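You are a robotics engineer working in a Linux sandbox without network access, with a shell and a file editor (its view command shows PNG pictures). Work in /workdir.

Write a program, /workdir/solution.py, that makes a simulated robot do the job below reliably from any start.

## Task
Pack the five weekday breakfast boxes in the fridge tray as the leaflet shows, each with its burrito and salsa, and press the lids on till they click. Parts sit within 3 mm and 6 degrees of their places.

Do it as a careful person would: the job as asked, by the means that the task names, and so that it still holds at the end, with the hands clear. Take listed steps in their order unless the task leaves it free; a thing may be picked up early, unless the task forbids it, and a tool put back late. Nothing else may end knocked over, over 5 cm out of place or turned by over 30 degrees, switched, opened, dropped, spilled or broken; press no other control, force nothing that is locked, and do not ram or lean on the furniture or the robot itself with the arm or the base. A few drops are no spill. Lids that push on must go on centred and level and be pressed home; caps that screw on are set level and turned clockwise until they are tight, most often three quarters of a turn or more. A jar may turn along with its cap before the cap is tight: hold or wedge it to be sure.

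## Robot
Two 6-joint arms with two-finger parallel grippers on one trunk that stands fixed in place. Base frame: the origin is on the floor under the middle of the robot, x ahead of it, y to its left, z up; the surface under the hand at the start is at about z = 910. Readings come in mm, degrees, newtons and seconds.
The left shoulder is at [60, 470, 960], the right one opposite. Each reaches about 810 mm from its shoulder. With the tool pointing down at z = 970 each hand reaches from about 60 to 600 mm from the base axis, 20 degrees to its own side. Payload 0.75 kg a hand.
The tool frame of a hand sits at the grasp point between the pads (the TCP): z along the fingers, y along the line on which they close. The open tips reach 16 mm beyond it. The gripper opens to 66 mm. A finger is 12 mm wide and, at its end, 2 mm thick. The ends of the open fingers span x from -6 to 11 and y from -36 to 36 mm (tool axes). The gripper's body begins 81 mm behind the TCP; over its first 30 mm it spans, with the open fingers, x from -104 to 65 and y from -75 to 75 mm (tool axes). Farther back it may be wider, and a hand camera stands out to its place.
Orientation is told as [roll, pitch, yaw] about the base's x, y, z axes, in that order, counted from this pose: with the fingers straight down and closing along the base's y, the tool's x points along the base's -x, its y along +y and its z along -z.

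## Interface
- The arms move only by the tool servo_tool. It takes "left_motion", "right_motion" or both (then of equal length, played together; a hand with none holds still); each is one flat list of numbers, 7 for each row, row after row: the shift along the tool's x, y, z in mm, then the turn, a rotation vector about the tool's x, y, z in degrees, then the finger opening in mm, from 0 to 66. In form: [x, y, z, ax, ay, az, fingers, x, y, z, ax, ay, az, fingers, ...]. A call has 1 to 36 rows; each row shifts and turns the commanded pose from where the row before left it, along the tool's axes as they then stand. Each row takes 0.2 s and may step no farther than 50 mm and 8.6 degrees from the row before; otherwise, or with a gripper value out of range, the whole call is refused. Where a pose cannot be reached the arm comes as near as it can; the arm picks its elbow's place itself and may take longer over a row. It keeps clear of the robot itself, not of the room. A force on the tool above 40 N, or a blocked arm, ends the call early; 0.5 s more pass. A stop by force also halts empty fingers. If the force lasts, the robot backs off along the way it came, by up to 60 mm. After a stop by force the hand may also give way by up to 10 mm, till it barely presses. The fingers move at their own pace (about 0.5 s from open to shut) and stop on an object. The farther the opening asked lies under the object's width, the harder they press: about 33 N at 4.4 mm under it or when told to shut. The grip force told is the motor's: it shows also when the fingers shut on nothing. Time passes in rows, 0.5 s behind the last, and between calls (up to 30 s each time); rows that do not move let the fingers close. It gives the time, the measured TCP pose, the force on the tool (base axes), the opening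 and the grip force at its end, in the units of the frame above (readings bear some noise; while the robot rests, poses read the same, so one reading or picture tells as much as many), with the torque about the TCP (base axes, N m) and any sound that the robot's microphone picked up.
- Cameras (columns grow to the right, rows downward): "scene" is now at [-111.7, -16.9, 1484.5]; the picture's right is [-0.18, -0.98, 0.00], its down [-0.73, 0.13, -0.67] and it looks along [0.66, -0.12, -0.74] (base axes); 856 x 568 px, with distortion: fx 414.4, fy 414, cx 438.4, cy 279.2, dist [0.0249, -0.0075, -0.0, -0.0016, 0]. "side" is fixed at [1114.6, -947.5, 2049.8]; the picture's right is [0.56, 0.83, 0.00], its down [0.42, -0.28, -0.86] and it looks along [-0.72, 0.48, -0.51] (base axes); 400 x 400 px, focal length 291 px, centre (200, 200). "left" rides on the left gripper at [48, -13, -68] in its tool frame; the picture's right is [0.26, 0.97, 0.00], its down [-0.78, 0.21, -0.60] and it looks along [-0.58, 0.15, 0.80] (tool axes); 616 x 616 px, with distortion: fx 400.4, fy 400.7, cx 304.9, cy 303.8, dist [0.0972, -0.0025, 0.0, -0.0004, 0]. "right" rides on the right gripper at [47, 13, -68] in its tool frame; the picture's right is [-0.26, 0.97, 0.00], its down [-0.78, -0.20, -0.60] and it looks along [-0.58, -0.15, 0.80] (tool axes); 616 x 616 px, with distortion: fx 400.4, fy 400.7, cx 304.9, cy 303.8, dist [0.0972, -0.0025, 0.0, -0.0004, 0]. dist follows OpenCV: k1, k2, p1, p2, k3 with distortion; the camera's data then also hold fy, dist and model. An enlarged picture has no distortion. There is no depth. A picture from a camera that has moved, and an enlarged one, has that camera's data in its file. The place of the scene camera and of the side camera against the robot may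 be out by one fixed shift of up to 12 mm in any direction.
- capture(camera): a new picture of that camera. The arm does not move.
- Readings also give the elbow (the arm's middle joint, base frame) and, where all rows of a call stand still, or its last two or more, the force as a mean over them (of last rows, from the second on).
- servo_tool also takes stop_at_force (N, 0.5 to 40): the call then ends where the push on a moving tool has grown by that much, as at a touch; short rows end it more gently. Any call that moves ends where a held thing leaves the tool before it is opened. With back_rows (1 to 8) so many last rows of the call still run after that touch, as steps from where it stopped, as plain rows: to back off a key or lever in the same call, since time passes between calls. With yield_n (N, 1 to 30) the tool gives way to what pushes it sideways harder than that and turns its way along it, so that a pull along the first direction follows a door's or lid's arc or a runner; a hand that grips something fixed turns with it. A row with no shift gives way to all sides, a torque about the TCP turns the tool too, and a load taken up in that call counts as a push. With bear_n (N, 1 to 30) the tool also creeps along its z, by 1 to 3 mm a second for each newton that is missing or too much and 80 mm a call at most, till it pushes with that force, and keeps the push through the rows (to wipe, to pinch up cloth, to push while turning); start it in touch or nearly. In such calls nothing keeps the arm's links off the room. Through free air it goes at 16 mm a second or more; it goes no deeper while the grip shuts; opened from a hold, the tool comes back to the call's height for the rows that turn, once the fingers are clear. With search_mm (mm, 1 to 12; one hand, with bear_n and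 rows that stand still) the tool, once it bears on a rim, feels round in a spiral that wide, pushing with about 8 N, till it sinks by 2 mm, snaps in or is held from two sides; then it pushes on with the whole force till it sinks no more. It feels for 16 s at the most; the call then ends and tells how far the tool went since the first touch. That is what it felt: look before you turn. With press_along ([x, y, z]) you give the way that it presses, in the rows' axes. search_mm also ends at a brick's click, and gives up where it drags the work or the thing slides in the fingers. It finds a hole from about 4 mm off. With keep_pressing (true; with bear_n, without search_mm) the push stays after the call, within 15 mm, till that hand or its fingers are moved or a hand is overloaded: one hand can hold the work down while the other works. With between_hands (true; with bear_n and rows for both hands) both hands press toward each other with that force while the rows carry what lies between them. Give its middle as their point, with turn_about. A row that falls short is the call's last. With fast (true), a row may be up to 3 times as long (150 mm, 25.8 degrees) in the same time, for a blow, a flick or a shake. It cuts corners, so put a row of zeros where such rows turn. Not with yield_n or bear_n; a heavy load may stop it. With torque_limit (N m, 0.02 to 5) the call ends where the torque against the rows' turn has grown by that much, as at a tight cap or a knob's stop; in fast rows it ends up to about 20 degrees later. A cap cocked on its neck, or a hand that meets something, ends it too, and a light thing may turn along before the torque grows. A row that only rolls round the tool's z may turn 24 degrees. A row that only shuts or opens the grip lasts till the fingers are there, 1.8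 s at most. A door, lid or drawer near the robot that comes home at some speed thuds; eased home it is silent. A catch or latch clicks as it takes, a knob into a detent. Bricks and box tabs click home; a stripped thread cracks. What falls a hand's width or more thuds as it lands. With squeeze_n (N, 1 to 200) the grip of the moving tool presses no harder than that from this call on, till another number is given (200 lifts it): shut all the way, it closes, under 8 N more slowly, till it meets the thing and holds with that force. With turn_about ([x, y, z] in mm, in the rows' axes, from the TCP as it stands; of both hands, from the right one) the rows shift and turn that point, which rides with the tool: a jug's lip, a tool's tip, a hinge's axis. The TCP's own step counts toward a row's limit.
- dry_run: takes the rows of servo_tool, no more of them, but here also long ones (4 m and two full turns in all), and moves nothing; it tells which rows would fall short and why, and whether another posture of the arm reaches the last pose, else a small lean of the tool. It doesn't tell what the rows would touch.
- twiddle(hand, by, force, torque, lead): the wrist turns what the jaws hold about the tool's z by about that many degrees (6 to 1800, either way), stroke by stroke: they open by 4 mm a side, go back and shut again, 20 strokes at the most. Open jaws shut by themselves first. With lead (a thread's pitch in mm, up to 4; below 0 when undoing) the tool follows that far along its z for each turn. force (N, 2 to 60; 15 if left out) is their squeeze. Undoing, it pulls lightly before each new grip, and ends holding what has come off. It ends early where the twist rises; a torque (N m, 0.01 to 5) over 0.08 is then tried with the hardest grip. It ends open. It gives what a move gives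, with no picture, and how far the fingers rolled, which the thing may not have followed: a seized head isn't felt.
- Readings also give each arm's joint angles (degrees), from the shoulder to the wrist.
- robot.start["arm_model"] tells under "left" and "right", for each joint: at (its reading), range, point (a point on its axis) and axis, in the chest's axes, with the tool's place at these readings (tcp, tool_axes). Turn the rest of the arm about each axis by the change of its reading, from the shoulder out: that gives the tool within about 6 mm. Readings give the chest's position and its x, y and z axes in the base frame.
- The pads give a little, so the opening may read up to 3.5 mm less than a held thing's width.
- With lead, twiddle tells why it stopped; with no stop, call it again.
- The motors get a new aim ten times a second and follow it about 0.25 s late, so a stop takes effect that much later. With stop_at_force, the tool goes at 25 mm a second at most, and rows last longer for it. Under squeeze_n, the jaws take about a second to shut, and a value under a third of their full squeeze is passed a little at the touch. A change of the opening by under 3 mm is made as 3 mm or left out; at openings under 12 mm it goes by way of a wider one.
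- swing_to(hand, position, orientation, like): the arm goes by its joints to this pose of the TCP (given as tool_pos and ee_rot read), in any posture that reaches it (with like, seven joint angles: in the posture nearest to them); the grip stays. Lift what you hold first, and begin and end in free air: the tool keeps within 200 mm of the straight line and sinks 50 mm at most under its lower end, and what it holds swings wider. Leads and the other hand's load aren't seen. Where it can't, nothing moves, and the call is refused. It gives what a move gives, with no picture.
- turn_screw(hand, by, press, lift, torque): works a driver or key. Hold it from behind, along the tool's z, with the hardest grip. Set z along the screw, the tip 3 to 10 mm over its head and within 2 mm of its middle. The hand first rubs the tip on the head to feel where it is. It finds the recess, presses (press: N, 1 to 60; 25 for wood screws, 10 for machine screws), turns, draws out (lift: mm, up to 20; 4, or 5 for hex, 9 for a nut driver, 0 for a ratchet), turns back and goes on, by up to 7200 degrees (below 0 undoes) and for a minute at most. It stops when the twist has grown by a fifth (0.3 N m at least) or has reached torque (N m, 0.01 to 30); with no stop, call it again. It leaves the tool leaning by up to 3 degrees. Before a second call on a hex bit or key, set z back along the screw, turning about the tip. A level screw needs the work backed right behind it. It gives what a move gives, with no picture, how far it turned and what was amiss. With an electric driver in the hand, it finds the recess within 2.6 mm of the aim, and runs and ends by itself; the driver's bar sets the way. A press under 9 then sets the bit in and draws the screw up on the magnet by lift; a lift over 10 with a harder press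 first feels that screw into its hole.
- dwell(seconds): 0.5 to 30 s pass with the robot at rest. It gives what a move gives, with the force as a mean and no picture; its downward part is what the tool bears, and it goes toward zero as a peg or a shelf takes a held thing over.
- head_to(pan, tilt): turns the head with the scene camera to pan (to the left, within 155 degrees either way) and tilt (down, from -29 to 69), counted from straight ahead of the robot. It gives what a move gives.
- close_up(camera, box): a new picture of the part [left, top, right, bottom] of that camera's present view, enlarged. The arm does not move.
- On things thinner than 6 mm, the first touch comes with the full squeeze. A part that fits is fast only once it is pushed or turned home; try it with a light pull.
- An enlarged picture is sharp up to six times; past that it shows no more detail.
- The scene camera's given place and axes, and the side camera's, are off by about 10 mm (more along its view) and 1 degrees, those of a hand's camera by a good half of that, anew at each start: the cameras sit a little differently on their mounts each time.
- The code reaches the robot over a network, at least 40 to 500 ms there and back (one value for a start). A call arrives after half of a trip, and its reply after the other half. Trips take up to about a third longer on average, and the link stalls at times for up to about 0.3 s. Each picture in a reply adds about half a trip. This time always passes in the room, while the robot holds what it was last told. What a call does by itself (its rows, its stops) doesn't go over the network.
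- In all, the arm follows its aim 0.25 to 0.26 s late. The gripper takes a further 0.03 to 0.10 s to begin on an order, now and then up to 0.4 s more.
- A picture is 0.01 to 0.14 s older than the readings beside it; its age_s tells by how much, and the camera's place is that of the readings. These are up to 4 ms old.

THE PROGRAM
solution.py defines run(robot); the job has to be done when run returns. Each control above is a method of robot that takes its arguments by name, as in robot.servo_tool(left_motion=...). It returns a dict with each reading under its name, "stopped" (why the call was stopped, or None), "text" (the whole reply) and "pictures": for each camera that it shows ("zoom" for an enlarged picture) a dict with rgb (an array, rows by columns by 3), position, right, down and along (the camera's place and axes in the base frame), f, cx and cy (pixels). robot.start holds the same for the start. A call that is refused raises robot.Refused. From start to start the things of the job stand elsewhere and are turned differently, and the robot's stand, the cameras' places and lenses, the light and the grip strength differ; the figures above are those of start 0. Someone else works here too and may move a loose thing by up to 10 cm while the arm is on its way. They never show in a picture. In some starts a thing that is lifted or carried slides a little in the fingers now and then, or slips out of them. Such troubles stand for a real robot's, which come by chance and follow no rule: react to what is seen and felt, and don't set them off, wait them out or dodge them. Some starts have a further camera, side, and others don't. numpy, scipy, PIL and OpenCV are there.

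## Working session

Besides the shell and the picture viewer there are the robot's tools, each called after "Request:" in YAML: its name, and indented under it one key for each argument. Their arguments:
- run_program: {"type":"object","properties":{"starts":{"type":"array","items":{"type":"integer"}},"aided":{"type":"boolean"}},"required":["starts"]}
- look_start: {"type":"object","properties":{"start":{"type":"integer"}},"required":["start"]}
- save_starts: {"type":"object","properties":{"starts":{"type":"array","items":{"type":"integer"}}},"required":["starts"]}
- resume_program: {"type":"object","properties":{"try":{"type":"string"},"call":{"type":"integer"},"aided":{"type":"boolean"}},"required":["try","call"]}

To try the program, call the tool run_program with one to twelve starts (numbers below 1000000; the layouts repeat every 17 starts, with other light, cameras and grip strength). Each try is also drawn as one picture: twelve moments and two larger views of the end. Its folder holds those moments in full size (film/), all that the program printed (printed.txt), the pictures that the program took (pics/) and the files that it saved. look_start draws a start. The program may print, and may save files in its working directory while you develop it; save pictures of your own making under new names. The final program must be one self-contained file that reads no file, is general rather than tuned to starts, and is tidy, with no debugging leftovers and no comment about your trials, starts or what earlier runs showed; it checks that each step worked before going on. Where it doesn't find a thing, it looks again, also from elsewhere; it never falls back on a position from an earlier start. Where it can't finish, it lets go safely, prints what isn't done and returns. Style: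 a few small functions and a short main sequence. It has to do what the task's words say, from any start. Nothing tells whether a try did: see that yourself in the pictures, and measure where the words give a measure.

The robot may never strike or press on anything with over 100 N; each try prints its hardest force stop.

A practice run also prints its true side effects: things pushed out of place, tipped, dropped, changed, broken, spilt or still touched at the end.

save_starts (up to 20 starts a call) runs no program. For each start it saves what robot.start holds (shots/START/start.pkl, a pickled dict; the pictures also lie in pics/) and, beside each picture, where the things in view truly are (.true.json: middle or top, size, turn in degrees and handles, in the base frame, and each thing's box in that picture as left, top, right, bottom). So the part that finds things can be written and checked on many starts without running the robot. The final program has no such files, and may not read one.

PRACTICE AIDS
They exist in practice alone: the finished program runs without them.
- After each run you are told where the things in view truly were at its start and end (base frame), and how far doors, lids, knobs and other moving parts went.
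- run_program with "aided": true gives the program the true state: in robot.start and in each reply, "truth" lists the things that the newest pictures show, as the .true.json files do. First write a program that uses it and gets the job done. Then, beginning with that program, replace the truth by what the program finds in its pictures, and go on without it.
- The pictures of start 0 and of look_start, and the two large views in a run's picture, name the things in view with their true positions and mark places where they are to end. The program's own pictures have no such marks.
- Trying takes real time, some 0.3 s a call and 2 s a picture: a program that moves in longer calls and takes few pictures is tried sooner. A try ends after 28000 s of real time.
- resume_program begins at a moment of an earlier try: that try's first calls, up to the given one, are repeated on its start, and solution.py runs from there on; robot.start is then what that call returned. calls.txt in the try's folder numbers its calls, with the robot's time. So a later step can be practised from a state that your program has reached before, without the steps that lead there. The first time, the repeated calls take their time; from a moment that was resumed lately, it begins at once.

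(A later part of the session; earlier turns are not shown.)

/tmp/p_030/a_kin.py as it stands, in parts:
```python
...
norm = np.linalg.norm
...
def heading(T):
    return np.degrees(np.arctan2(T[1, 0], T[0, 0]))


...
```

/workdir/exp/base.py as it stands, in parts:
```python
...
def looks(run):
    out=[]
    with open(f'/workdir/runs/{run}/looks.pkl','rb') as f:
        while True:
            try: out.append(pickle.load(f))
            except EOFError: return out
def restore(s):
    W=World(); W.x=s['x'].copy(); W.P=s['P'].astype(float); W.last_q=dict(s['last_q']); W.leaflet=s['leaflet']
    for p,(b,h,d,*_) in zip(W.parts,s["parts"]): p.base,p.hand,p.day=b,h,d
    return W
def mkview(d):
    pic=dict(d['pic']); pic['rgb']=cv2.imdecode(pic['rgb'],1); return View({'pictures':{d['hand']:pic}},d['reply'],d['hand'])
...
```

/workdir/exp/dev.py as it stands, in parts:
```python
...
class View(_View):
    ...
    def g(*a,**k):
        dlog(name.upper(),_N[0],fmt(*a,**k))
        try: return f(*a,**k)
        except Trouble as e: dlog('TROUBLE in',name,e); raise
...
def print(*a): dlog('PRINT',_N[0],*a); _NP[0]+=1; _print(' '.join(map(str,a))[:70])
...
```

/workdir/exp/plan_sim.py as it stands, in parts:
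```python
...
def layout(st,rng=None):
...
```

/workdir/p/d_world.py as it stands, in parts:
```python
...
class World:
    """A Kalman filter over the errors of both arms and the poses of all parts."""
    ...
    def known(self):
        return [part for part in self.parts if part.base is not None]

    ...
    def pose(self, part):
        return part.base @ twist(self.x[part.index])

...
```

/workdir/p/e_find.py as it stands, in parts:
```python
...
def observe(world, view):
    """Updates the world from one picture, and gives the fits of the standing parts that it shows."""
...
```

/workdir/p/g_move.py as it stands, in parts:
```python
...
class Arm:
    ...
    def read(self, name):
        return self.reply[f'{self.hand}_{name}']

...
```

```bash
cd /workdir && cat p/h_look.py p/i_job.py
```

```text
# ---------------------------------------------------------------- looking round

# Where each camera goes to look down on the counter: x, y on the hand's own side, z, yaw and tilt.
SURVEY = [(480, 70, 1190, -20, 40), (330, 40, 1200, -35, 30), (320, 280, 1250, -10, 30), (500, 330, 1270, 10, 38),
          (640, 380, 1260, 15, 49), (520, 520, 1270, 30, 38), (330, 500, 1250, 35, 28), (650, 480, 1190, -25, 54),
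          (450, 430, 1220, -60, 30), (530, 240, 1240, -50, 40), (360, 150, 1200, -80, 28), (300, 380, 1200, -50, 25)]


def vantage(hand, x, y, z, yaw, tilt):
    """The tool's pose that puts its camera at x, y, z."""
    R = attitude(yaw, tilt)
    return pose([x, y, z] - R @ MOUNT[hand][:3, 3], R)


def look_from(arm, x, y, z, yaw, tilt):
    s = SIDE[arm.hand]
    arm.opening = OPEN
    arm.travel(vantage(arm.hand, x, s * y, z, s * yaw, tilt))
    return arm.look()


def park(arm):
    """Takes the hand to its own side, out of the other's way."""
    s = SIDE[arm.hand]
    if s * arm.pose()[1, 3] < 380 or arm.pose()[2, 3] < 1100:
        arm.travel(vantage(arm.hand, 380, s * 440, 1230, -np.sign(arm.q[5]) * s * 30, 25))


def take_turn(arms, hand):
    for other in arms.values():
        if other.hand != hand:
            park(other)
    with suppress(Trouble):               # letting go under load shifts the commanded pose unannounced
        arms[hand].swing(arms[hand].command(arms[hand].q))
    return arms[hand]


def inspect(arm, T, height=230):
    """Looks down on a place from about this height, with as little a turn of the arm as will do."""
    world, hand = arm.world, arm.hand
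    yaw, tilt, back = np.meshgrid(np.arange(-180, 180, 10), np.arange(15, 56, 5), np.arange(0, 161, 40))
    R = attitude(yaw.ravel(), tilt.ravel())
    toward = (shoulder(hand) - T[:3, 3]) * [1, 1, 0]
    eye = T[:3, 3] + [0, 0, height] + back.reshape(-1, 1) * toward / norm(toward)
    tools = pose(eye - R @ MOUNT[hand][:3, 3], R)
    seen = apply(inv(tools @ MOUNT[hand]), T[None, :3, 3])[:, 0]
    astray = norm(seen[:, :2] / seen[:, 2:] - [0, .2], axis=1)
    cost = strain(world, hand, tools) + 12 * astray + back.ravel() / 30
    cost += abs(world.aim(hand, tools) - arm.q).max(1) / 25
    cost[room_distance(world, apply(tools, arm.points())).min(1) < 12] = np.inf
    arm.travel(tools[cost.argmin()])
    return arm.look()


def survey(arms, wanted):
    """Looks round with both hands until the wanted parts are found; False if some stay missing."""
    for views in (SURVEY[:7], SURVEY[7:]):
        for hand in SIDE:
            for view in views:
                if all(part.base is not None for part in wanted):
                    return True
                look_from(take_turn(arms, hand), *view)
    return all(part.base is not None for part in wanted)


def seek(arms, part):
    """Looks for a part from several sides where it was last, and then everywhere."""
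    for aside, height in ((0, 290), (70, 220), (-70, 220)):
        if part.base is None and part.last is not None:
            arm = take_turn(arms, 'left' if part.last[1, 3] > 0 else 'right')
            inspect(arm, pose([0, aside, 0]) @ part.last, height)
    return survey(arms, [part])


# ---------------------------------------------------------------- picking and placing

HOVER, CLEAR, NEAR = 45, 21, 12
SQUEEZE = {'box': 25, 'burrito': 12, 'cup': 12, 'lid': 15}


def offset(kind, A, B):
    """How far apart two poses of a part are: level distance and turn."""
    D = inv(B) @ A
    return norm(D[:2, 3]), abs(wrap(heading(D), {'box': 360, 'cup': 1e-6}.get(kind, 180)))


def alike(kind, T, other):
    """Of the poses in which a part looks as it does at T, the nearest to the other."""
    turns = T @ pose([0, 0, 0], turn(2, np.arange(0, 360, {'box': 360, 'cup': 1}.get(kind, 180))))
    return turns[(turns[:, :3, :3] * other[:3, :3]).sum((1, 2)).argmax()]


def vagueness(arm, part):
    """The standard error of the part's place against this hand."""
    x, y, *_, yaw = np.diag(arm.world.spread(arm, part))
    return np.sqrt(x + y + yaw * (part.kind != 'cup') * np.radians(SIZE[part.kind][0]) ** 2)


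def slipping(world, part, doubt):
    """The root of a covariance for a held part that may slide (along, across, up) and turn about the fingertips."""
    back = inv(world.pose(part)) @ pose(TIP)
    R = np.c_[np.cross(back[:3, 1], [0, 0, 1]), back[:3, 1], [0, 0, 1]]
    lever, turning = np.radians(np.cross(back[:3, 3], np.eye(3)).T), R * (.15 if part.kind == 'cup' else 1)
    return np.block([[R, lever @ turning], [0 * R, turning]]) * doubt


def approach(arm, part, tool):
    """Hovers over a part and measures it anew, since someone may have moved it; gives the tool's pose at it."""
    world, expected = arm.world, arm.world.pose(part)

    def seen_there(fits):
        if part.base is None or np.greater(offset(part.kind, world.pose(part), expected), (6, 5)).any():
            raise Trouble(f'the {part} has moved')
        return part in fits and vagueness(arm, part) < 1.2

    arm.travel(arm.hover(tool, HOVER))
    world.loosen(part, resting(3, 2))
    if not seen_there(arm.look()):
        seen_there(inspect(arm, expected, 200))
        arm.travel(arm.hover(tool, HOVER))
        seen_there(arm.look())
    return alike(part.kind, world.pose(part), expected) @ inv(expected) @ tool


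def holds(arm, grasp):
    return max(grasp.width - 7, 1) < arm.read('opening') < grasp.width + 5


def seize(arm, part, grasp, T):
    """Lowers the open fingers from just above the tool pose T, and closes them on the part."""
    world = arm.world
    arm.settle(T, 1.5)
    for attempt in range(3):
        arm.stroke(T, CLEAR)
        arm.settle(T, 1)
        if abs(arm.stroke(T, 0, 1.2)) < 4 and arm.astray(T) < 3:
            break
    else:
        raise Trouble(f'the fingers did not get down at the {part}')
    arm.fingers(0, squeeze_n=SQUEEZE[part.kind] if grasp.width > 10 else 200)
    held, pinched = inv(arm.pose()) @ world.pose(part), grasp.width < 10
    if not pinched:                   # the fingers have centred it
        middle = apply(inv(held), TIP[None]) * [part.kind != 'cup', 0, 1]
        held = pose(apply(held, middle)[0] * [0, -1, 0]) @ held
    world.put(part, held, np.zeros(6), arm.hand)
    world.loosen(part, slipping(world, part, [1, 1.5, 1, 4, 2, 2] if pinched else [.7, .4, .7, .6, 1.5, 1.5]))


def pick(arm, part, grasp, tool):
    arm.opening = grasp.opening
    T = approach(arm, part, tool)
    seize(arm, part, grasp, T)
    arm.origin = arm.pose()
    if not holds(arm, grasp):
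        raise Trouble(f'the fingers missed the {part}')
    arm.stroke(T, HOVER)
    check_load(arm, part, grasp)


def check_load(arm, part, grasp):
    """Measures how the part sits in the fingers, where it may have slid."""
    world = arm.world
    arm.look()
    world.loosen(part, slipping(world, part, [.8, .15, .8, .3, 1.5, .3]))
    fit = track(world, arm.view, part, slipping(world, part, [5, .3, 5, 1, 8, 1]))
    if not holds(arm, grasp) or (fit and fit.match < .5 and len(world.failed) < 4):
        raise Trouble(f'the {part} has slipped')


def release(arm, T, opening):
    """Opens the fingers, only a little while they are low, and lifts them clear."""
    arm.fingers(opening)
    arm.stroke(T, HOVER)
    arm.opening = OPEN
    arm.stroke(T, 2 * HOVER)


def place(arm, part, grasp, target, tool):
    """Sets the held part down with the tool near the given pose; target() tells where, by the newest pictures."""
    world = arm.world

    def aim():
        return alike(part.kind, target(), tool @ world.pose(part)) @ inv(world.pose(part))

    capping = part.kind == 'lid' and target()[2, 3] > TABLE + 20      # a clear lid can't be made out over the tray
    arm.travel(arm.hover(aim(), HOVER))
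    for height, limit in ((HOVER, 3.5), (NEAR, 2.5)):
        if height == NEAR:
            arm.stroke(aim(), NEAR)
        if not capping:
            check_load(arm, part, grasp)
        elif height == HOVER:
            arm.look()
        T = aim()
        if arm.settle(T) > limit or not holds(arm, grasp):
            raise Trouble(f'the {part} does not get over its place')
    opening = min(arm.read('opening') + (5 if grasp.width > 10 else 14), OPEN)
    heights = [h for h in np.arange(-.5, 9) if clearance(world, apply(raised(T, h), hand_points(opening)[0])).min() > 1.2]
    if not heights or (arm.stroke(T, heights[0], 2) > 4.5 and not world.clicks):
        raise Trouble(f'the {part} does not go down')
    down = arm.pose() @ world.pose(part)
    world.put(part, pose([*down[:2, 3], target()[2, 3]], turn(2, heading(down))), [1.5, 1.5, 1, .7, .7, 1.5])
    release(arm, T, opening)
    if capping:
        return
    if part not in arm.look():
        inspect(arm, down, 200)
    if part.base is None:
        raise Trouble(f'the {part} is not where it was put')


# ---------------------------------------------------------------- working on lids with the fingertips

def touch(arms, lid, options):
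    """Brings the fingertips just short of a lid in the cheapest of these ways; gives arm, way and tool pose."""
    world = arms['left'].world
    spot = Spot(world, lid, world.pose(lid), options, False).check()
    costs = spot.costs.min(0) + [option.cost for option in options]
    if np.isinf(costs.min()):
        raise Trouble('no hand reaches a lid')
    option, T = options[costs.argmin()], spot.tool(costs.argmin())
    arm = take_turn(arms, option.hand)
    arm.opening = option.opening if option.width else 0
    if lid.day is None:
        T = approach(arm, lid, T)
    else:
        arm.travel(arm.hover(T, HOVER))
    arm.settle(T, 1.5)
    arm.stroke(T, NEAR)
    arm.settle(T, 1.5)
    return arm, option, T


def drag(arms, lid):
    """Draws a lid that lies too far for a grasp toward the robot."""
    world = arms['left'].world
    start = world.pose(lid)
    arm, rake, T = touch(arms, lid, rakes())
    rake.cost += 1
    arm.stroke(T, 0, 2)
    way = (T @ inv(rake.T))[:3, :3] @ rake.way
    end = pose(way) @ T
    arm.follow(world.aim(arm.hand, np.array(arm.straight(T, end, 6))), 0, (0, 0, 0 if rake.width else -3))
    arm.stroke(end, HOVER)
    arm.opening = OPEN
    world.lose(lid, pose(way / 2) @ start)
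    inspect(arm, lid.last, 250)


def press(arms, lid):
    """Presses on a lid, and harder if it does not click."""
    arm, _, T = touch(arms, lid, presses())
    for force in (20, 28, 32):
        arm.stroke(T, 1)
        arm.bear(force)
        arm.stroke(T, NEAR)
        if arm.world.clicks:
            break
    arm.stroke(T, HOVER)


def shut(arms, lid, grasp, tool):
    """Presses a lid home; one that won't click is taken off again, to be set on anew."""
    world = arms['left'].world
    if not world.clicks:
        persist(arms, lambda arms: press(arms, lid), 3)
    lid.clicked = world.clicks > 0
    if not lid.clicked:
        arm, T = take_turn(arms, grasp.hand), alike('lid', world.pose(lid), tool @ inv(grasp.T)) @ grasp.T
        arm.opening = grasp.opening
        arm.travel(arm.hover(T, HOVER))
        seize(arm, lid, grasp, raised(T, 6))
        arm.stroke(T, HOVER)
        raise Trouble('a lid did not click')


# ---------------------------------------------------------------- the job

def accept(world, part, day, grace=0):
    """Counts a part as packed if it sits well; the more often it didn't, the less strict the test."""
    limits = np.array([2.4 if part.kind == 'burrito' else 2, 3.5]) + .25 * part.tries + grace
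    good = part.base is not None and all((offset(part.kind, world.pose(part), T) < limits).all()
                                         for T in seats(world, part.kind, day))
    part.day, part.tries = (day, part.tries) if good else (None, part.tries + 1)
    return good


def review(arm, tool, day):
    """Measures a day's box from where this hand will bring the lid; tells if all still sits well."""
    world = arm.world
    packed = [world.filled(kind, day) for kind in ('box', 'burrito', 'cup')]
    arm.opening = OPEN
    arm.travel(arm.hover(tool, 90))
    arm.look()
    for part in packed:
        world.loosen(part, resting(1.5, 1))
        track(world, arm.view, part, resting(6, 4))
    return all(accept(world, part, day, .5) for part in packed if part.base is not None) \
        and all(part.day == day for part in packed)


def carry(arms, part, day):
    """Takes a part one leg of the way to its place; False if no way leads there."""
    world = arms['left'].world
    goal = goal_pose(world, part.kind, day)
    close = offset(part.kind, world.pose(part), goal)[0] < 10
    strays = [other for other in beneath(world, part.kind, goal, 0) if other.day is None and other is not world.tray]
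    cost, grasp, start, spot = plan(world, part, goal)
    if cost == np.inf or (set(strays) - {part} and not close):
        return close and accept(world, part, day, 1)
    arm, index, last = take_turn(arms, grasp.hand), start.options.index(grasp), spot.T is goal
    if last and part.kind == 'lid' and not review(arm, spot.tool(index), day):
        return True
    world.failed.append(grasp)        # stays if the carry fails, so that the next try differs
    pick(arm, part, grasp, start.tool(index))
    world.clicks = 0
    place(arm, part, grasp, lambda: goal_pose(world, part.kind, day) if last else spot.T, spot.tool(index))
    if last and part.kind == 'lid':
        part.day = day
        shut(arms, part, grasp, spot.tool(index))
    elif last:
        accept(world, part, day)
    world.failed.clear()
    return True


def fill(arms, kind, days):
    """Does the next thing toward filling these days with parts of one kind; False if nothing can be done."""
    world = arms['left'].world
    loose = [part for part in world.standing() if part.kind == kind and part.day is None and part.tries < 8]
    for day in days:
        goal = goal_pose(world, kind, day)
        for part in sorted(loose, key=lambda part: norm((world.pose(part) - goal)[:3, 3])):
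            if part.hue == LEAFLET[kind][day] and carry(arms, part, day):
                return True
    far = [part for part in loose if kind == 'lid' and world.pose(part)[0, 3] > 560]
    if far:
        drag(arms, min(far, key=lambda part: world.pose(part)[0, 3]))
    return bool(far)


def advance(arms):
    """Does the next thing in the leaflet's order; False if nothing is left that can be done."""
    world, ready = arms['left'].world, range(4, -1, -1)
    for part in world.parts:
        if part.base is None and part.tries < 6:
            part.tries += 3 * (not seek(arms, part))
            return True
    for kind in LEAFLET:
        days = [day for day in ready if not world.filled(kind, day)]
        if days and fill(arms, kind, days):
            return True
        ready = [day for day in ready if day not in days]
    return False


def recover(arms):
    """Frees the hands after trouble: what one holds goes back to where it was taken up."""
    for arm in arms.values():
        part = arm.load()
        if part:
            arm.call('dwell', seconds=2)          # fingers that have lost it come to shut
        if part and arm.read('opening') > 1:
            arm.travel(arm.hover(arm.origin, HOVER))
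            arm.settle(arm.origin, 2)
            arm.stroke(arm.origin, 1, 3)
        here = arm.pose()
        if part:
            arm.world.lose(part, here @ arm.world.pose(part))
        if part or here[2, 3] < SAFE + HOVER:
            release(arm, here, min(arm.read('opening') + 6, OPEN))
            inspect(arm, pose([*here[:2, 3], TABLE]), 290)


def look_round(arms):
    for arm in arms.values():
        arm.swing(inverse(arm.hand, vantage(arm.hand, 380, SIDE[arm.hand] * 440, 1230, SIDE[arm.hand] * 30, 25)))
        arm.look()
    survey(arms, arm.world.parts)
    if arm.world.tray.base is not None:
        arm.world.leaflet = leaflet_span(arm.world)
    return arm.world.tray.base is None


def stand_clear(arms):
    recover(arms)
    for arm in arms.values():
        park(arm)


def persist(arms, step, rounds):
    """Repeats a step for as long as it tells of more to do, and recovers from trouble on the way."""
    troubled = False
    for _ in range(rounds):
        try:
            if troubled:
                recover(arms)
            troubled = False
            if not step(arms):
                return
        except Trouble as trouble:
            print('Trying again:', trouble)
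            troubled = True


def run(robot):
    world = World()
    arms = {hand: Arm(robot, world, hand) for hand in SIDE}
    persist(arms, look_round, 3)
    if world.tray.base is not None:
        persist(arms, advance, 90)
    persist(arms, stand_clear, 4)
    missing = [f'{DAYS[day]} {kind}' for kind in LEAFLET for day in range(5) if not world.filled(kind, day)]
    missing += [f'{DAYS[lid.day]} click' for lid in world.parts if lid.kind == 'lid' and lid.day is not None
                and not lid.clicked]
    print('Not done: ' + ', '.join(missing) if missing else 'All five boxes are packed and their lids have clicked.')
```

```bash
cd /workdir && cat exp/dev.py exp/base.py exp/job_sim.py exp/smoke.py build.sh
```

```text
import pickle as _pk, time as _tm
_LOG=open('log.txt','w'); _N=[0]; _T0=_tm.time()
def dlog(*a): _LOG.write(' '.join(map(str,a))+'\n'); _LOG.flush()
np.set_printoptions(precision=1,suppress=True,linewidth=200)
def snapshot(w): return dict(x=w.x.copy(),P=w.P.astype(np.float32),parts=[(p.base,p.hand,p.day,p.tries) for p in w.parts],last_q=dict(w.last_q),leaflet=w.leaflet)
_last={}
def tdiff(r):
    out=[]
    for t in r.get('truth') or []:
        c=np.array(t['centre']); k=t['name'].split()[-1][:3]
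        near=[(norm(c-v),kk) for kk,v in _last.items() if kk[0]==k]
        dist,key=min(near) if near else (1e9,None)
        if dist>20: _last[(k,len(_last))]=c
        elif dist>0:
            if c[2]<943 and abs(c[2]-_last[key][2])<2: out.append(f'{k}{c.astype(int).tolist()}{(c-_last[key]).astype(int).tolist()}')
            _last[key]=c
    if out: dlog('   ~',_N[0],*out)
_call=Arm.call
def _dcall(self,name,**a):
    r=_call(self,name,**a); _N[0]+=1
    tdiff(r)
    extra=[l for l in r['text'].split('\n') if l and not l.startswith(('t:','left','right','chest','head'))]
    if r.get('stopped') or (extra and name!='capture'): dlog('   !',_N[0],name,r.get('stopped'),extra)
    return r
Arm.call=_dcall
_look=Arm.look
def _dlook(self,*a,**k):
    t=_tm.process_time(); p=self.load(); before=p and self.world.pose(p); known=self.world.known(); f=_look(self,*a,**k); now=self.world.known()
    dlog('  look',_N[0],self.hand[0],'t=%.0f'%self.reply['t'],' '.join('%s%s:%.2f/%d'%(p.hue[0],p.kind[:3],x.match,x.seen) for p,x in f.items()),
         *['+'+str(q)+tr(q,self.world) for q in now if q not in known],*['LOST '+str(q) for q in known if q not in now]); return f
Arm.look=_dlook
_View=View
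class View(_View):
    def __init__(self,shot,reply,hand):
        _View.__init__(self,shot,reply,hand); p=self.lens
        pic=dict(p); pic['rgb']=cv2.imencode('.png',p['rgb'])[1]
        with open('looks.pkl','ab') as f: _pk.dump(dict(n=_N[0],hand=hand,pic=pic,reply=reply,truth=shot.get('truth'),world=snapshot(_W[0])),f)
_W=[None]; _winit=World.__init__
def _dinit(self): _winit(self); _W[0]=self
World.__init__=_dinit
def perr(arm,T):
    A=arm.pose(); return np.r_[apply(A,TIP[None])[0]-apply(T,TIP[None])[0],untwist(inv(T)@A)[3:]]
_settle=Arm.settle
def _dsettle(self,T,*a,**k):
    n=_N[0]; r=_settle(self,T,*a,**k); dlog('   settle',_N[0],'%.1f'%r,'n',_N[0]-n,'d=%.0f'%norm(self.world.wrist(self.hand,T))); return r
Arm.settle=_dsettle
_stroke=Arm.stroke
def _dstroke(self,T,h=0,*a,**k):
    n=_N[0]; r=_stroke(self,T,h,*a,**k)
    if h<20: dlog('   stroke',_N[0],h,'%.1f'%r,'n',_N[0]-n,self.misses(self.levelled(T),T)[:2].ravel(),'F',self.read('ft_force'))
    return r
Arm.stroke=_dstroke
_fingers=Arm.fingers
def _dfingers(self,o,**k):
    n=self.reply['t']; r=_fingers(self,o,**k); dlog('   fingers',_N[0],o,'->',self.read('opening'),self.read('grip_force'),'%.1fs'%(self.reply['t']-n)); return r
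Arm.fingers=_dfingers
def desc(g):
    t=np.degrees(np.arctan2(np.hypot(*g.T[:2,2]),-g.T[2,2]))*np.sign(g.T[2,0]+1e-9); tip=apply(g.T,TIP[None])[0]
    return f"{g.hand[0].upper()}{'p' if g.width<10 else ''}{tip[0]:.0f}/{t:.0f}"
def show(w):
    for p in w.parts: dlog(' ',p,'?' if p.base is None else '%.1f %.1f %.1f %.1f'%(*w.pose(p)[:3,3],heading(w.pose(p))),p.hand or '',p.day)
def tr(part,w):
    return '?' if part.base is None else '(%.0f,%.0f,%.0f,%.0f)'%(*w.pose(part)[:3,3],heading(w.pose(part)))
def _wrap(name,fmt):
    f=globals()[name]
    def g(*a,**k):
        dlog(name.upper(),_N[0],fmt(*a,**k))
        try: return f(*a,**k)
        except Trouble as e: dlog('TROUBLE in',name,e); raise
    globals()[name]=g
_wrap('pick',lambda arm,part,g,T:f'{part} {tr(part,arm.world)} {desc(g)}')
_wrap('drag',lambda arms,lid:tr(lid,_W[0])); _wrap('press',lambda arms,lid:tr(lid,_W[0])); _wrap('recover',lambda arms:''); _wrap('survey',lambda arms,w:len(w))
_wrap('inspect',lambda arm,T,h=0:T[:2,3])
_place=place
def place(arm,part,grasp,target,tool):
    dlog('PLACE',_N[0],part,target()[:3,3],round(heading(target())))
    try: _place(arm,part,grasp,target,tool)
    except Trouble as e: dlog('TROUBLE in place',e); raise
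    dlog('   result',untwist(inv(target())@alike(part.kind,arm.world.pose(part),target())))
_snaps={}
_advance=advance
def advance(arms):
    _snaps[_N[0]]=dict(world=snapshot(_W[0]),arms={h:dict(sent=a.sent,opening=a.opening,trim=a.trim.copy(),origin=a.origin) for h,a in arms.items()})
    with open('snaps.pkl','ab') as f: _pk.dump((_N[0],_snaps.pop(_N[0])),f)
    dlog('ADVANCE',_N[0])
    if _NP[0]>MAXTROUBLE or max(a.reply['t'] for a in arms.values())>MAXT: _print('DEV CAP'); return False
    return _advance(arms)
_NP=[0]; MAXTROUBLE=6; MAXT=2600
_send=Arm.send
def _dsend(self,c,**k):
    return _send(self,c,**k)
Arm.send=_dsend
_send2=Arm.send
def _dsend2(self,c,**k):
    q0=self.q.copy()
    try: return _send2(self,c,**k)
    finally:
        with open('moves.pkl','ab') as f: _pk.dump(dict(n=_N[0],hand=self.hand,q0=q0,c=c,q=self.q.copy(),F=self.read('ft_force'),trim=self.trim.copy()),f)
Arm.send=_dsend2
_bear=Arm.bear
def _dbear(self,f):
    a=self.pose(); _bear(self,f); dlog('   bear',_N[0],f,'tip',apply(self.pose(),TIP[None])[0],'by',apply(self.pose(),TIP[None])[0]-apply(a,TIP[None])[0],self.read('ft_force'))
Arm.bear=_dbear
_touch=touch
def touch(arms,lid,options):
    r=_touch(arms,lid,options); dlog('   touch',desc(r[1]),r[1].way,apply(r[2],TIP[None])[0]); return r
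_accept=accept
def accept(world,part,day,*a):
    r=_accept(world,part,day,*a)
    dlog('   ACCEPT' if part.day==day else '   REJECT',part,day,*([untwist(inv(T)@alike(part.kind,world.pose(part),T))[[0,1,2,5]] for T in seats(world,part.kind,day)] if part.base is not None else [])); return r
_wrap('seek',lambda arms,p:f'{p} {None if p.last is None else p.last[:2,3]}')
_check=check_load
def check_load(arm,part,grasp):
    b=arm.world.pose(part); _F.clear()
    try: _check(arm,part,grasp)
    finally: dlog('   load',_N[0],_F.get(part),'held',untwist(inv(b)@arm.world.pose(part)),'op',arm.read('opening'))
_F={}; _track=track
def track(world,view,part,leeway=None):
    f=_track(world,view,part,leeway); _F[part]=f and '%.2f/%d'%(f.match,f.seen); return f
_wrap('review',lambda arm,T,day:day); _wrap('shut',lambda arms,lid,g,T:f'{lid.day} clicks {_W[0].clicks}')
_print=print
def print(*a): dlog('PRINT',_N[0],*a); _NP[0]+=1; _print(' '.join(map(str,a))[:70])
def finale(robot):
    show(_W[0]); T=[]
    for c in ('scene','side','left','right'):
        try: T+=robot.capture(camera=c).get('truth') or []
        except robot.Refused: pass
    _pk.dump(dict(world=snapshot(_W[0]),truth=T,start=robot.start.get('truth'),t=robot.dwell(seconds=.5)['t']),open('end.pkl','wb'))
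_run=run
def run(robot):
    guarded(_run,robot)
def guarded(f,robot):
    import traceback
    for g in (f,finale):
        try: g(robot)
        except Exception as e: dlog('CRASH',traceback.format_exc()); _print('CRASH',repr(e)[:100])
import glob,pickle,time,sys,json
for f in sorted(glob.glob('/workdir/p/[a-y]_*.py')): exec(compile(open(f).read(),f,'exec'))
np.set_printoptions(precision=2,suppress=True,linewidth=200)
def save(name,im): cv2.imwrite('/workdir/v/'+name+'.png',np.ascontiguousarray(im[:,:,::-1]))
def tile(ims,n):
    h=max(i.shape[0] for i in ims); w=max(i.shape[1] for i in ims)
    ims=[cv2.copyMakeBorder(i,0,h-i.shape[0],0,w-i.shape[1],0) for i in ims]
    while len(ims)%n: ims.append(ims[0]*0)
    return np.vstack([np.hstack(ims[i:i+n]) for i in range(0,len(ims),n)])
def small(im,s): return cv2.resize(im,(s,s),interpolation=cv2.INTER_AREA)
def dots(im,uv,col,r=1.3):
    for u in uv:
        if abs(u).max()<2000: cv2.circle(im,(int(round(u[0]*8)),int(round(u[1]*8))),int(r*8),col,-1,cv2.LINE_AA,3)
def drawfit(im,view,fit,r=1.3):
    if not hasattr(fit,'good'): return
    uv=view.project(apply(fit.T,fit.edges[:,:3])); dots(im,uv[fit.good],(0,255,255),r); dots(im,uv[~fit.good],(255,0,255),r)
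def views007(st):
    L=pickle.load(open(f'/workdir/runs/007_start{st}/log.pkl','rb'))
    return [View({'pictures':{d['hand']:d['pic']}},d['r'],d['hand']) for d in L],L

def looks(run):
    out=[]
    with open(f'/workdir/runs/{run}/looks.pkl','rb') as f:
        while True:
            try: out.append(pickle.load(f))
            except EOFError: return out
def restore(s):
    W=World(); W.x=s['x'].copy(); W.P=s['P'].astype(float); W.last_q=dict(s['last_q']); W.leaflet=s['leaflet']
    for p,(b,h,d,*_) in zip(W.parts,s["parts"]): p.base,p.hand,p.day=b,h,d
    return W
def mkview(d):
    pic=dict(d['pic']); pic['rgb']=cv2.imdecode(pic['rgb'],1); return View({'pictures':{d['hand']:pic}},d['reply'],d['hand'])
def replay(run,ns,parts=None,n=3,name='a',size=616):
    L=[d for d in looks(run) if d['n'] in ns]; ims=[]
    for d in L:
        W=restore(d['world']); v=mkview(d); im=cv2.imdecode(d['pic']['rgb'],1); W.arrive(v); v.hide_fingers(W.relative(v,None))
        for p in W.known():
            if p.hand not in (None,v.hand) or (parts and p.kind not in parts): continue
            uv=v.project(apply(W.relative(v,p),corners(p.kind)))
            if (uv.max(0)<0).any() or (uv.min(0)>616).any(): continue
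            try: f=W.fit(v,p)
            except Exception as e: print(d['n'],p,'ERR'); continue
            drawfit(im,v,f,2)
            if f.seen>=10: print(d['n'],p,p.hand,'%.2f/%d'%(f.match,f.seen),untwist(inv(W.relative(v,p))@f.T))
        cv2.putText(im,str(d['n']),(5,25),0,.8,(255,255,0),2); ims.append(small(im,size))
    save(name,tile(ims,n))
def timeline(run,f=lambda t:True):
    last={}
    for d in looks(run):
        out=[]
        for t in d['truth'] or []:
            c=np.array(t['centre']); k=t['name'].split()[-1][:3]
            if not f(t): continue
            near=[(norm(c-v),kk) for kk,v in last.items() if kk[0]==k]
            dist,key=min(near) if near else (1e9,None)
            if dist>20: last[(k,len(last))]=c
            elif dist>0: out.append(f'{k}{c.astype(int).tolist()}{(c-last[key]).astype(int).tolist()}'); last[key]=c
        if out: print(d['n'],*out)
# whole job on a kinematic stand-in: checks planning and paths
src=open('/workdir/exp/plan_sim.py').read().split("if __name__")[0]; exec(src); exec(open('/workdir/exp/fake.py').read())
GIVE=GIVE*0; FRICTION=FRICTION*0
Arm.command=lambda s,q,sense=0,push=0:q
def sim(st,seed=0):
    rng=np.random.default_rng(seed+st); W=layout(st); R=Fake(st); out=[]; worst=[99,99]
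    boxes=[p for p in W.known() if p.kind=='box']; src=layout((st+5+seed)%17 if (st+5+seed)%17!=11 else 0); ty=W.tray.base[1,3]
    for lid,b in zip([p for p in W.parts if p.kind=='lid'],[p for p in src.known() if p.kind=='box']):
        for k in range(100):
            T=pose([b.base[0,3],min(ty-240,-340)-rng.uniform(0,200),910],turn(2,-heading(b.base)))
            if all(distance(o.kind,apply(inv(W.pose(o)),apply(T,hull_points('lid')))).min()>8 for o in W.known()): break
        W.put(lid,T,resting(1,1))
    W.leaflet=leaflet_span(W); arms={h:Arm(R,W,h) for h in SIDE}; truth={}
    def look(s):
        for p,T in truth.items():
            if p.base is None: W.put(p,T,resting(1,1))
        return {p:1 for p in W.known()}
    Arm.look=look; g=globals(); g['vagueness']=lambda a,p:0; g['holds']=lambda a,gr:True
    def fingers(s,o,**k):
        s.opening=o if o else s.want; s.send([None]*2)
    Arm.fingers=fingers
    def mypick(arm,part,grasp,T): arm.want=grasp.width; out.append(f'{part.kind[:3]}:{desc(grasp,0)}'); _pick(arm,part,grasp,T)
    def mydrag(arms,lid):
        T=W.pose(lid); w=np.array([450,-450,910])-T[:3,3]; truth[lid]=pose(w*min(1,120/norm(w)))@T; out.append('DRAG(%.0f,%.0f,%.0f)'%(*T[:2,3],heading(T))); _drag(arms,lid)
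    def travel(s,T):
        n=len(R.trace); _travel(s,T); tr=np.array([t for h,t in R.trace[n:]]); pts=s.points() if s.load() else hand_points(s.opening)[0]
        c=clearance(W,apply(tr,pts)).min(1)[min(4,len(tr)-1):].min(); worst[0]=min(worst[0],c)
        if c<3: out.append('CLOSE%.0f'%c)
    def bear(s,f): s.world.clicks+=1
    g['pick']=mypick; g['drag']=mydrag; Arm.travel=travel; Arm.bear=bear; g['print']=lambda *a:out.append('['+' '.join(map(str,a))+']')
    for arm in arms.values(): arm.swing(inverse(arm.hand,vantage(arm.hand,380,SIDE[arm.hand]*440,1230,SIDE[arm.hand]*30,25)))
    persist(arms,advance,90); persist(arms,stand_clear,3); out+=['NOT DONE '+str(p) for p in W.parts[1:] if p.day is None]
    del g['print']; return out,R.t,worst
_pick,_drag,_travel=pick,drag,Arm.travel
for st in map(int,sys.argv[2:]):
    t=time.time(); out,T,worst=sim(st,int(sys.argv[1])); print(st,' '.join(out),'T=%.0f'%T,'clear %.0f'%worst[0],'cpu %.0f'%(time.time()-t),flush=True)
# runs the built solution.py for a while on a kinematic stand-in that replays the pictures of a real try
import os,runpy,sys
exec(open('/workdir/exp/base.py').read()); exec(open('/workdir/exp/fake.py').read())
L=looks('017_start4'); os.makedirs('/tmp/smoke',exist_ok=True); os.chdir('/tmp/smoke')
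class Stop(BaseException): pass
class F(Fake):
    n=0
    def capture(s,camera):
        s.n+=1
        if s.n>int(sys.argv[1]): raise Stop
        if camera not in SIDE: return s.reply()
        q=inverse(camera,s.T[camera]); d=min((d for d in L if d['hand']==camera),key=lambda d:norm(joints(d['reply'],camera)-q))
        pic=dict(d['pic']); pic['rgb']=cv2.imdecode(pic['rgb'],1); return dict(s.reply(),pictures={camera:pic})
    def dwell(s,seconds): return s.reply()
try: runpy.run_path('/workdir/solution.py')['run'](F(4))
except Stop: print('smoke ok')
#!/bin/bash
cd /workdir; cat p/[a-y]_*.py exp/dev.py "$@" > solution.py
```

```bash
cd /workdir && python3 - <<'E'
s=open('exp/job_sim.py').read()
s=s.replace("Arm.look=look; g=globals();","Arm.look=look; g=globals(); g['track']=lambda *a:None;")
open('exp/job_sim.py','w').write(s)
E
cat exp/plan_sim.py | head -30; (timeout 550 python3 exp/job_sim.py 0 0 1 2 3 4 5 6 7 8 > /tmp/js_a.txt 2>&1 &) ; timeout 550 python3 exp/job_sim.py 0 9 10 11 12 13 14 15 16 > /tmp/js_b.txt 2>&1; sleep 20; cat /tmp/js_a.txt /tmp/js_b.txt
```

```text
exec(open('/workdir/exp/base.py').read())
def layout(st,rng=None):
    th=[]
    for s in (st,st+17,st+34,st+51,st+68):
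        for f in glob.glob(f'/workdir/shots/{s}/pics/*.true.json'):
            tj=json.load(open(f)); th+=tj if isinstance(tj,list) else tj['things']
    U=[]; W=World()
    for t in th:
        if all(norm(np.subtract(t['centre'],u['centre']))>38 for u in U): U.append(t)
    P=lambda t:pose([*t['centre'][:2],910],turn(2,t['yaw']+90))
    W.put(W.tray,P([t for t in U if 'tray' in t['name']][0]),resting(1,1))
    def fill(kind,hues,ts):
        for h,t in zip(hues,ts): W.put([p for p in W.parts if p.kind==kind and p.hue==h and p.base is None][0],t,resting(1,1))
    fill('box',['green','red','blue','orange','yellow'],[P(t) for t in sorted([t for t in U if 'box' in t['name']],key=lambda t:t['centre'][0])])
    b=[t for t in U if 'burr' in t['name']]; fill('burrito',[t['name'].split('-')[0] for t in b],[P(t) for t in b])
    fill('cup',['red','green','red','red','green'],[P(t) for t in sorted([t for t in U if 'cup' in t['name']],key=lambda t:-t['centre'][1])])
    W.leaflet=leaflet_span(W); return W
def desc(g,T):
    t=np.degrees(np.arctan2(np.hypot(*g.T[:2,2]),-g.T[2,2]))*np.sign(g.T[2,0]+1e-9); tip=apply(g.T,TIP[None])[0]
    return f"{g.hand[0].upper()}{'p' if g.width<10 else ''}{tip[0]:.0f}/{t:.0f}"
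def simulate(W,kinds):
    out=[]
    for kind in kinds:
        for _ in range(5):
            best=(np.inf,)
            for day in range(4,-1,-1):
                if any(p.kind==kind and p.day==day for p in W.parts): continue
                for p in W.known():
                    if p.kind==kind and p.hue==LEAFLET[kind][day] and p.day is None:
                        c=plan(W,p,goal_pose(W,kind,day))[0]
0 box:L-15/41 box:R-30/35 box:L30/35 box:R-30/35 box:Lp81/41 box:R-15/35 box:L-45/35 box:L0/35 bur:R3/10 bur:R3/28 bur:R3/41 bur:L3/51 bur:L3/35 cup:R0/28 cup:R0/28 cup:R0/35 cup:R0/35 cup:R0/51 lid:R-30/28 lid:R-30/28 lid:R-30/35 lid:R-45/46 DRAG(773,-348,136) lid:R-30/20 lid:L-30/35 T=1142 clear 4 cpu 22
1 box:L-15/35 box:R-45/35 box:Lp-81/41 box:Lp-56/41 box:Lp-31/35 box:L0/28 bur:R3/28 bur:R3/41 bur:L3/55 bur:L3/35 bur:L3/28 cup:R0/28 cup:R0/35 cup:R0/41 cup:L0/35 cup:L0/55 CLOSE2 lid:R-30/28 lid:R-45/46 lid:R-60/46 lid:R-30/28 lid:L-30/28 DRAG(725,-530,-97) lid:R-30/28 lid:L-30/28 T=1030 clear 2 cpu 27
2 box:L-15/35 box:R-45/41 box:L30/35 box:R-30/35 box:Lp81/35 box:Lp-81/51 box:L-60/35 box:L0/35 bur:R3/28 bur:R3/28 bur:R3/35 bur:L3/55 bur:L3/41 cup:R0/28 cup:R0/28 cup:R0/35 cup:R0/35 cup:R0/46 lid:R-30/28 lid:R45/35 lid:R-30/35 lid:R-30/46 lid:R-45/46 lid:L-30/35 T=1067 clear 3 cpu 32
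3 box:L15/35 box:R-30/41 box:L15/35 box:R-30/35 box:Lp-81/41 box:L-45/35 box:L0/35 bur:R3/20 bur:R3/28 bur:R3/41 bur:L3/55 bur:L3/35 cup:R0/28 cup:R0/28 cup:R0/35 cup:R0/35 cup:R0/51 lid:R-30/28 lid:R-30/28 lid:R-30/35 lid:R-45/46 DRAG(790,-359,-119) lid:R-30/35 lid:L-30/35 T=1038 clear 4 cpu 31
4 box:L30/41 box:R-15/35 box:L15/35 box:R-30/35 box:L60/51 CLOSE-2 box:R-15/35 box:L30/51 box:L0/35 bur:R3/20 bur:R3/28 bur:R3/41 bur:L3/55 bur:L3/35 cup:R0/28 cup:R0/28 cup:R0/35 cup:R0/35 cup:R0/51 lid:R-30/28 lid:R-30/28 lid:R-30/35 lid:R-45/46 lid:R-30/41 lid:L-30/35 T=1108 clear -2 cpu 31
5 box:L15/28 box:R-45/41 box:L30/35 box:R-15/35 box:Lp81/41 box:Lp-81/41 box:L-30/35 box:L0/35 bur:R3/28 bur:R3/28 bur:R3/46 bur:L3/41 bur:L3/35 cup:R0/28 cup:R0/28 cup:R0/35 cup:R0/41 cup:R0/51 lid:R-30/28 lid:R-30/28 lid:R-30/35 lid:R-60/46 DRAG(714,-443,-98) lid:R-30/28 lid:L-30/28 T=1047 clear 4 cpu 30
6 box:L15/41 box:R-30/35 box:L30/35 box:R-30/35 box:L45/46 box:R-15/35 box:Lp-81/41 box:L0/35 bur:R3/20 bur:R3/28 bur:R3/35 bur:L3/20 bur:L3/55 bur:L3/41 cup:R0/28 cup:R0/28 cup:R0/35 cup:R0/35 cup:R0/46 lid:R45/35 lid:R-30/28 lid:R-30/35 lid:R-30/46 DRAG(734,-475,-99) lid:R-30/28 lid:L-30/35 T=1115 clear 4 cpu 34
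7 box:L30/35 box:R-30/35 box:L30/35 box:R-30/35 box:L-60/35 box:Rp-31/35 box:L-60/35 box:L-15/35 bur:R3/28 bur:R3/28 bur:R3/35 bur:L3/55 bur:L3/41 cup:R0/28 cup:R0/28 CLOSE3 cup:R0/35 cup:R0/35 cup:R0/46 lid:R-30/28 lid:R-30/28 lid:R-30/28 lid:R-30/46 lid:R-30/28 lid:L-30/35 T=1015 clear 3 cpu 28
8 box:L30/41 box:R-30/35 box:Lp-81/41 box:Lp81/41 box:L-60/35 box:Lp-81/28 box:L0/28 bur:R3/28 bur:R3/46 bur:L3/28 bur:L3/51 bur:L3/35 bur:L3/28 cup:R0/35 CLOSE3 cup:R0/35 cup:L0/35 cup:L0/35 cup:L0/51 lid:R-30/28 lid:R-30/35 lid:R-60/51 lid:R-30/41 lid:L-30/28 DRAG(795,-404,-103) lid:R-30/46 lid:L-30/28 T=1260 clear 3 cpu 43
9 box:L0/35 box:R-45/46 box:L45/35 box:R-15/41 box:Lp81/35 box:Lp-81/51 box:L-60/35 box:L-15/35 bur:R3/20 bur:R3/28 bur:R3/41 bur:L3/28 bur:L3/55 bur:L3/41 cup:R0/28 cup:R0/28 cup:R0/35 cup:R0/35 cup:R0/51 lid:R-30/28 lid:R-30/28 lid:R-30/41 lid:R-30/46 lid:R-30/28 lid:L-30/35 T=1100 clear 4 cpu 31
10 box:L-15/41 box:R-30/35 box:L15/35 box:R-30/35 box:Lp81/35 box:R-15/35 box:L-45/35 box:L0/35 bur:R3/20 bur:R3/28 bur:R3/41 bur:L3/20 bur:L3/51 bur:L3/35 cup:R0/28 cup:R0/28 cup:R0/35 cup:R0/35 cup:R0/51 lid:R-30/28 lid:R-30/28 lid:R-30/35 DRAG(675,-382,109) lid:R-30/46 DRAG(812,-506,77) DRAG(693,-487,77) lid:R-30/28 lid:L-30/35 T=1235 clear 4 cpu 29
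11 box:L30/41 box:R-15/35 box:L0/35 box:R-30/35 box:R-60/35 bur:R3/28 bur:R3/35 bur:L3/46 cup:R0/28 box:R-45/28 box:L-30/35 bur:L3/35 cup:R0/35 cup:R0/35 cup:R0/51 lid:R-30/28 box:L0/28 box:R0/20 bur:L3/28 bur:R3/28 cup:R0/28 lid:R-30/28 lid:R-30/35 lid:R-45/46 lid:R-30/41 lid:L-30/35 T=1205 clear 4 cpu 71
12 box:L30/35 box:R-30/35 box:Lp-81/41 box:Lp81/41 box:L-30/35 box:L0/35 box:L0/28 bur:R3/28 bur:R3/46 bur:L3/20 bur:L3/51 bur:L3/35 bur:L3/28 cup:R0/35 cup:R0/35 cup:R0/41 cup:L0/35 cup:L0/46 lid:R-30/28 lid:R-30/35 lid:R-60/46 lid:R-30/35 lid:L-30/28 DRAG(734,-378,-99) lid:R-30/28 lid:L-30/28 T=1217 clear 3 cpu 39
13 box:L15/35 box:R-45/41 box:Lp-81/41 box:Lp81/41 box:L-15/35 box:Lp-81/20 box:L0/28 bur:R3/28 bur:R3/46 bur:L3/41 bur:L3/28 bur:L3/28 cup:R0/35 cup:R0/35 cup:R0/41 cup:L0/51 cup:R0/28 cup:L0/28 lid:R-45/35 lid:R-30/41 lid:R-60/51 lid:R-30/28 lid:L-30/28 DRAG(705,-511,-104) lid:R-30/28 lid:L-30/28 T=1209 clear 4 cpu 35
14 box:L-15/41 box:R-30/35 box:L15/35 box:R-30/35 box:Lp-81/46 box:L-45/35 box:L0/35 bur:R3/20 bur:R3/28 bur:R3/35 bur:L3/51 bur:L3/35 cup:R0/28 cup:R0/28 cup:R0/35 cup:R0/35 cup:R0/51 lid:R45/28 lid:R-30/28 lid:R-30/35 lid:R-30/46 CLOSE2 lid:R-30/28 lid:L-30/35 T=1046 clear 2 cpu 23
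15 box:L-15/35 box:R-45/41 box:L30/35 box:R-45/35 box:Lp81/41 box:Lp-81/55 box:Lp-81/51 box:L-60/35 box:L-15/35 bur:R3/28 bur:R3/28 bur:R3/41 bur:L3/28 bur:L3/55 bur:L3/41 cup:R0/28 cup:R0/28 cup:R0/35 cup:R0/35 cup:R0/51 lid:R-30/28 lid:R-30/28 lid:R-30/35 lid:R-45/46 DRAG(767,-409,-35) CLOSE-2 lid:R-30/28 lid:L-30/35 T=1116 clear -2 cpu 49
16 box:L15/35 box:R-30/35 box:L30/41 box:R-15/35 box:L-45/35 box:Rp-31/41 box:L-45/35 box:L0/35 bur:R3/20 bur:R3/28 bur:R3/41 bur:L3/55 bur:L3/35 cup:R0/28 cup:R0/28 CLOSE3 cup:R0/35 cup:R0/35 cup:R0/51 lid:R60/41 lid:R-60/46 lid:R-30/35 lid:R-45/46 lid:R-30/28 lid:L-30/35 T=1087 clear 3 cpu 29
```

```bash
cd /workdir && grep -E "^(PICK|DRAG)" runs/030_start28/log.txt | head -40; cat > /tmp/l11.py <<'E'
src=open('/workdir/exp/plan_sim.py').read().split("if __name__")[0]; exec(src)
W=layout(11)
for p in W.known(): print(p,W.pose(p)[:3,3],heading(W.pose(p)))
E
python3 /tmp/l11.py
```

```text
PICK 30 blue box (512,292,910,-88) L0/28
PICK 58 blue box (502,55,925,90) R-45/41
PICK 86 green box (309,308,910,95) L30/41
PICK 111 green box (501,-31,925,90) R-15/35
PICK 134 yellow box (749,345,910,35) Lp-81/46
PICK 160 yellow box (548,-72,916,-0) R-15/35
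PICK 179 orange box (597,274,910,-94) L-45/35
PICK 202 red box (417,358,910,81) L0/35
PICK 222 red burrito (359,-59,910,-2) R3/28
PICK 242 green burrito (368,-132,910,1) R3/28
PICK 262 red burrito (368,7,910,1) R3/35
PICK 288 red burrito (369,7,910,1) R3/41
PICK 307 red burrito (367,6,910,1) R3/46
PICK 326 red burrito (365,8,910,1) R3/51
PICK 346 green burrito (334,80,910,-1) L3/51
PICK 368 green burrito (332,75,910,-2) L3/55
PICK 410 green burrito (334,71,910,-2) L3/46
PICK 452 green burrito (350,66,910,-0) L3/51
PICK 485 green burrito (360,61,910,-0) L3/55
PICK 530 green burrito (377,48,910,-1) L3/55
PICK 569 green burrito (378,45,910,-1) L3/51
PICK 603 green burrito (379,45,910,-1) R3/55
PICK 627 green burrito (378,44,910,-1) L3/46
PICK 677 green burrito (385,42,910,-0) L3/51
PICK 722 green burrito (578,11,918,0) L3/55
PICK 751 red burrito (351,160,910,5) L3/35
PICK 781 red burrito (356,158,910,6) L3/41
PICK 831 red burrito (363,157,910,7) L3/28
PICK 868 red cup (396,-215,910,-0) R0/28
PICK 891 green cup (311,-266,910,1) R0/28
PICK 916 green cup (313,-342,910,-2) R0/28
PICK 939 red cup (317,-199,910,-6) R0/35
PICK 963 red cup (417,-351,910,-2) R0/51
PICK 988 clear lid (622,-411,910,92) R45/35
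PICK 1021 clear lid (535,-461,910,90) R-30/28
PICK 1050 clear lid (452,-508,910,90) R-30/35
PICK 1079 clear lid (325,-496,909,93) R-45/46
PICK 1117 clear lid (758,-530,910,134) R-30/46
PICK 1140 clear lid (349,1,909,-90) L-30/28
PICK 1197 clear lid (348,-1,910,88) L-30/35
grey tray [546. -74. 910.] 0.0
red box [ 331. -496.  910.] 94.0
orange box [ 458. -508.  910.] 90.0
yellow box [518. 291. 910.] -88.0
green box [315. 307. 910.] 95.0
blue box [423. 358. 910.] 81.0
red burrito [356. 160. 910.] 5.0
green burrito [ 374. -132.  910.] 1.0
red burrito [374.   7. 910.] 2.0
green burrito [340.  79. 910.] 0.0
red burrito [364. -59. 910.] -2.0
red cup [ 323. -199.  910.] 18.0
red cup [ 317. -266.  910.] -9.0
green cup [ 402. -215.  910.] 7.0
green cup [ 422. -351.  910.] -122.0
red cup [ 319. -342.  910.] 26.0
```

```bash
cd /workdir && cat > exp/resurvey.py <<'E'
exec(open('/workdir/exp/base.py').read())
for run in sys.argv[1:]:
    L=looks(run); first=min(int(l.split()[1]) for l in open(f'/workdir/runs/{run}/log.txt') if l.startswith('ADVANCE'))
    W=World(); t=time.time(); n=0; truth=[]
    for d in L:
        if d['n']>first: ref=restore(d['world']); break
        observe(W,mkview(d)); n+=1
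        if all(p.base is not None for p in W.parts) and not truth: truth=[n]
    out=[]
    for p in W.parts:
        if p.base is None: out.append(f'MISSING {p}'); continue
        T=W.pose(p); e=min((norm(ref.pose(q)[:3,3]-T[:3,3]),) for q in ref.known() if (q.kind,q.hue)==(p.kind,p.hue))[0]
        if e>2.5 or abs(T[2,3]-910)>2.5: out.append(f'{p} {T[:3,3]} off {e:.1f}')
    print(run,'looks',n,'all at',truth,'cpu %.0f'%(time.time()-t),out,flush=True)
E
(python3 exp/resurvey.py 030_start31 030_start32 030_start20 030_start18 > /tmp/rs_a.txt 2>&1 &); python3 exp/resurvey.py 030_start28 030_start27 030_start25 030_start22; sleep 10; cat /tmp/rs_a.txt
```

```text
030_start28 looks 15 all at [] cpu 77 ['MISSING clear lid']
030_start27 looks 15 all at [] cpu 85 ['MISSING clear lid']
030_start25 looks 14 all at [] cpu 104 ['MISSING clear lid']
030_start22 looks 14 all at [] cpu 86 ['MISSING clear lid', 'MISSING clear lid']
030_start31 looks 14 all at [] cpu 72 ['MISSING clear lid', 'MISSING clear lid']
030_start32 looks 14 all at [] cpu 96 ['MISSING clear lid', 'MISSING clear lid']
030_start20 looks 14 all at [] cpu 97 ['grey tray [546.78 -76.55 909.76] off 2.8', 'red box [429.69 289.03 910.13] off 2.9', 'orange box [632.87 291.22 910.55] off 3.6', 'yellow box [768.96 270.02 910.59] off 4.2', 'green box [340.79 378.3  909.2 ] off 2.5', 'blue box [534.51 300.47 910.42] off 3.2', 'red cup [ 431.59 -344.02  909.96] off 2.7', 'red cup [ 400.12 -201.85  910.17] off 2.6', 'clear lid [ 647.14 -419.51  909.81] off 4.2', 'clear lid [ 532.65 -411.87  909.92] off 3.5', 'clear lid [ 768.86 -442.65  910.24] off 5.0', 'MISSING clear lid', 'MISSING clear lid']
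030_start18 looks 14 all at [14] cpu 84 []
```

```bash
cd /workdir && cat > /tmp/t22.py <<'E'
exec(open('/workdir/exp/base.py').read())
L=looks('030_start22'); ims=[]
for d in L:
    if 115<=d['n']<=135:
        W=restore(d['world']); miss=[p for p in W.parts if p.base is None]
        print(d['n'],d['hand'],[str(p) for p in miss],[str(p) for p in W.known() if p.hand],[(t['centre'],t['yaw'],t.get('tilt')) for t in d['truth'] if 'box' in t['name'] and t['centre'][2]>938])
        t=time.time(); observe(W,mkview(d))
        for p in miss: print('   ',p,None if p.base is None else (W.pose(p)[:3,3],heading(W.pose(p))),'%.1fs'%(time.time()-t))
E
python3 /tmp/t22.py
```

```text
121 right ['green box'] [] [([503.0, -31.0, 941.0], -4.0, 0)]
    green box (array([500.32, -35.35, 925.68]), np.float64(86.02221073422443)) 3.2s
124 left ['green box'] [] [([503.0, -31.0, 941.0], -4.0, 0)]
    green box None 0.9s
130 left ['green box'] ['yellow box'] [([772.0, 273.0, 952.0], 135.0, 3), ([503.0, -31.0, 941.0], -4.0, 0)]
    green box None 0.6s
131 left ['green box'] ['yellow box'] [([772.0, 273.0, 952.0], 135.0, 3), ([503.0, -31.0, 941.0], -4.0, 0)]
    green box None 0.3s
```

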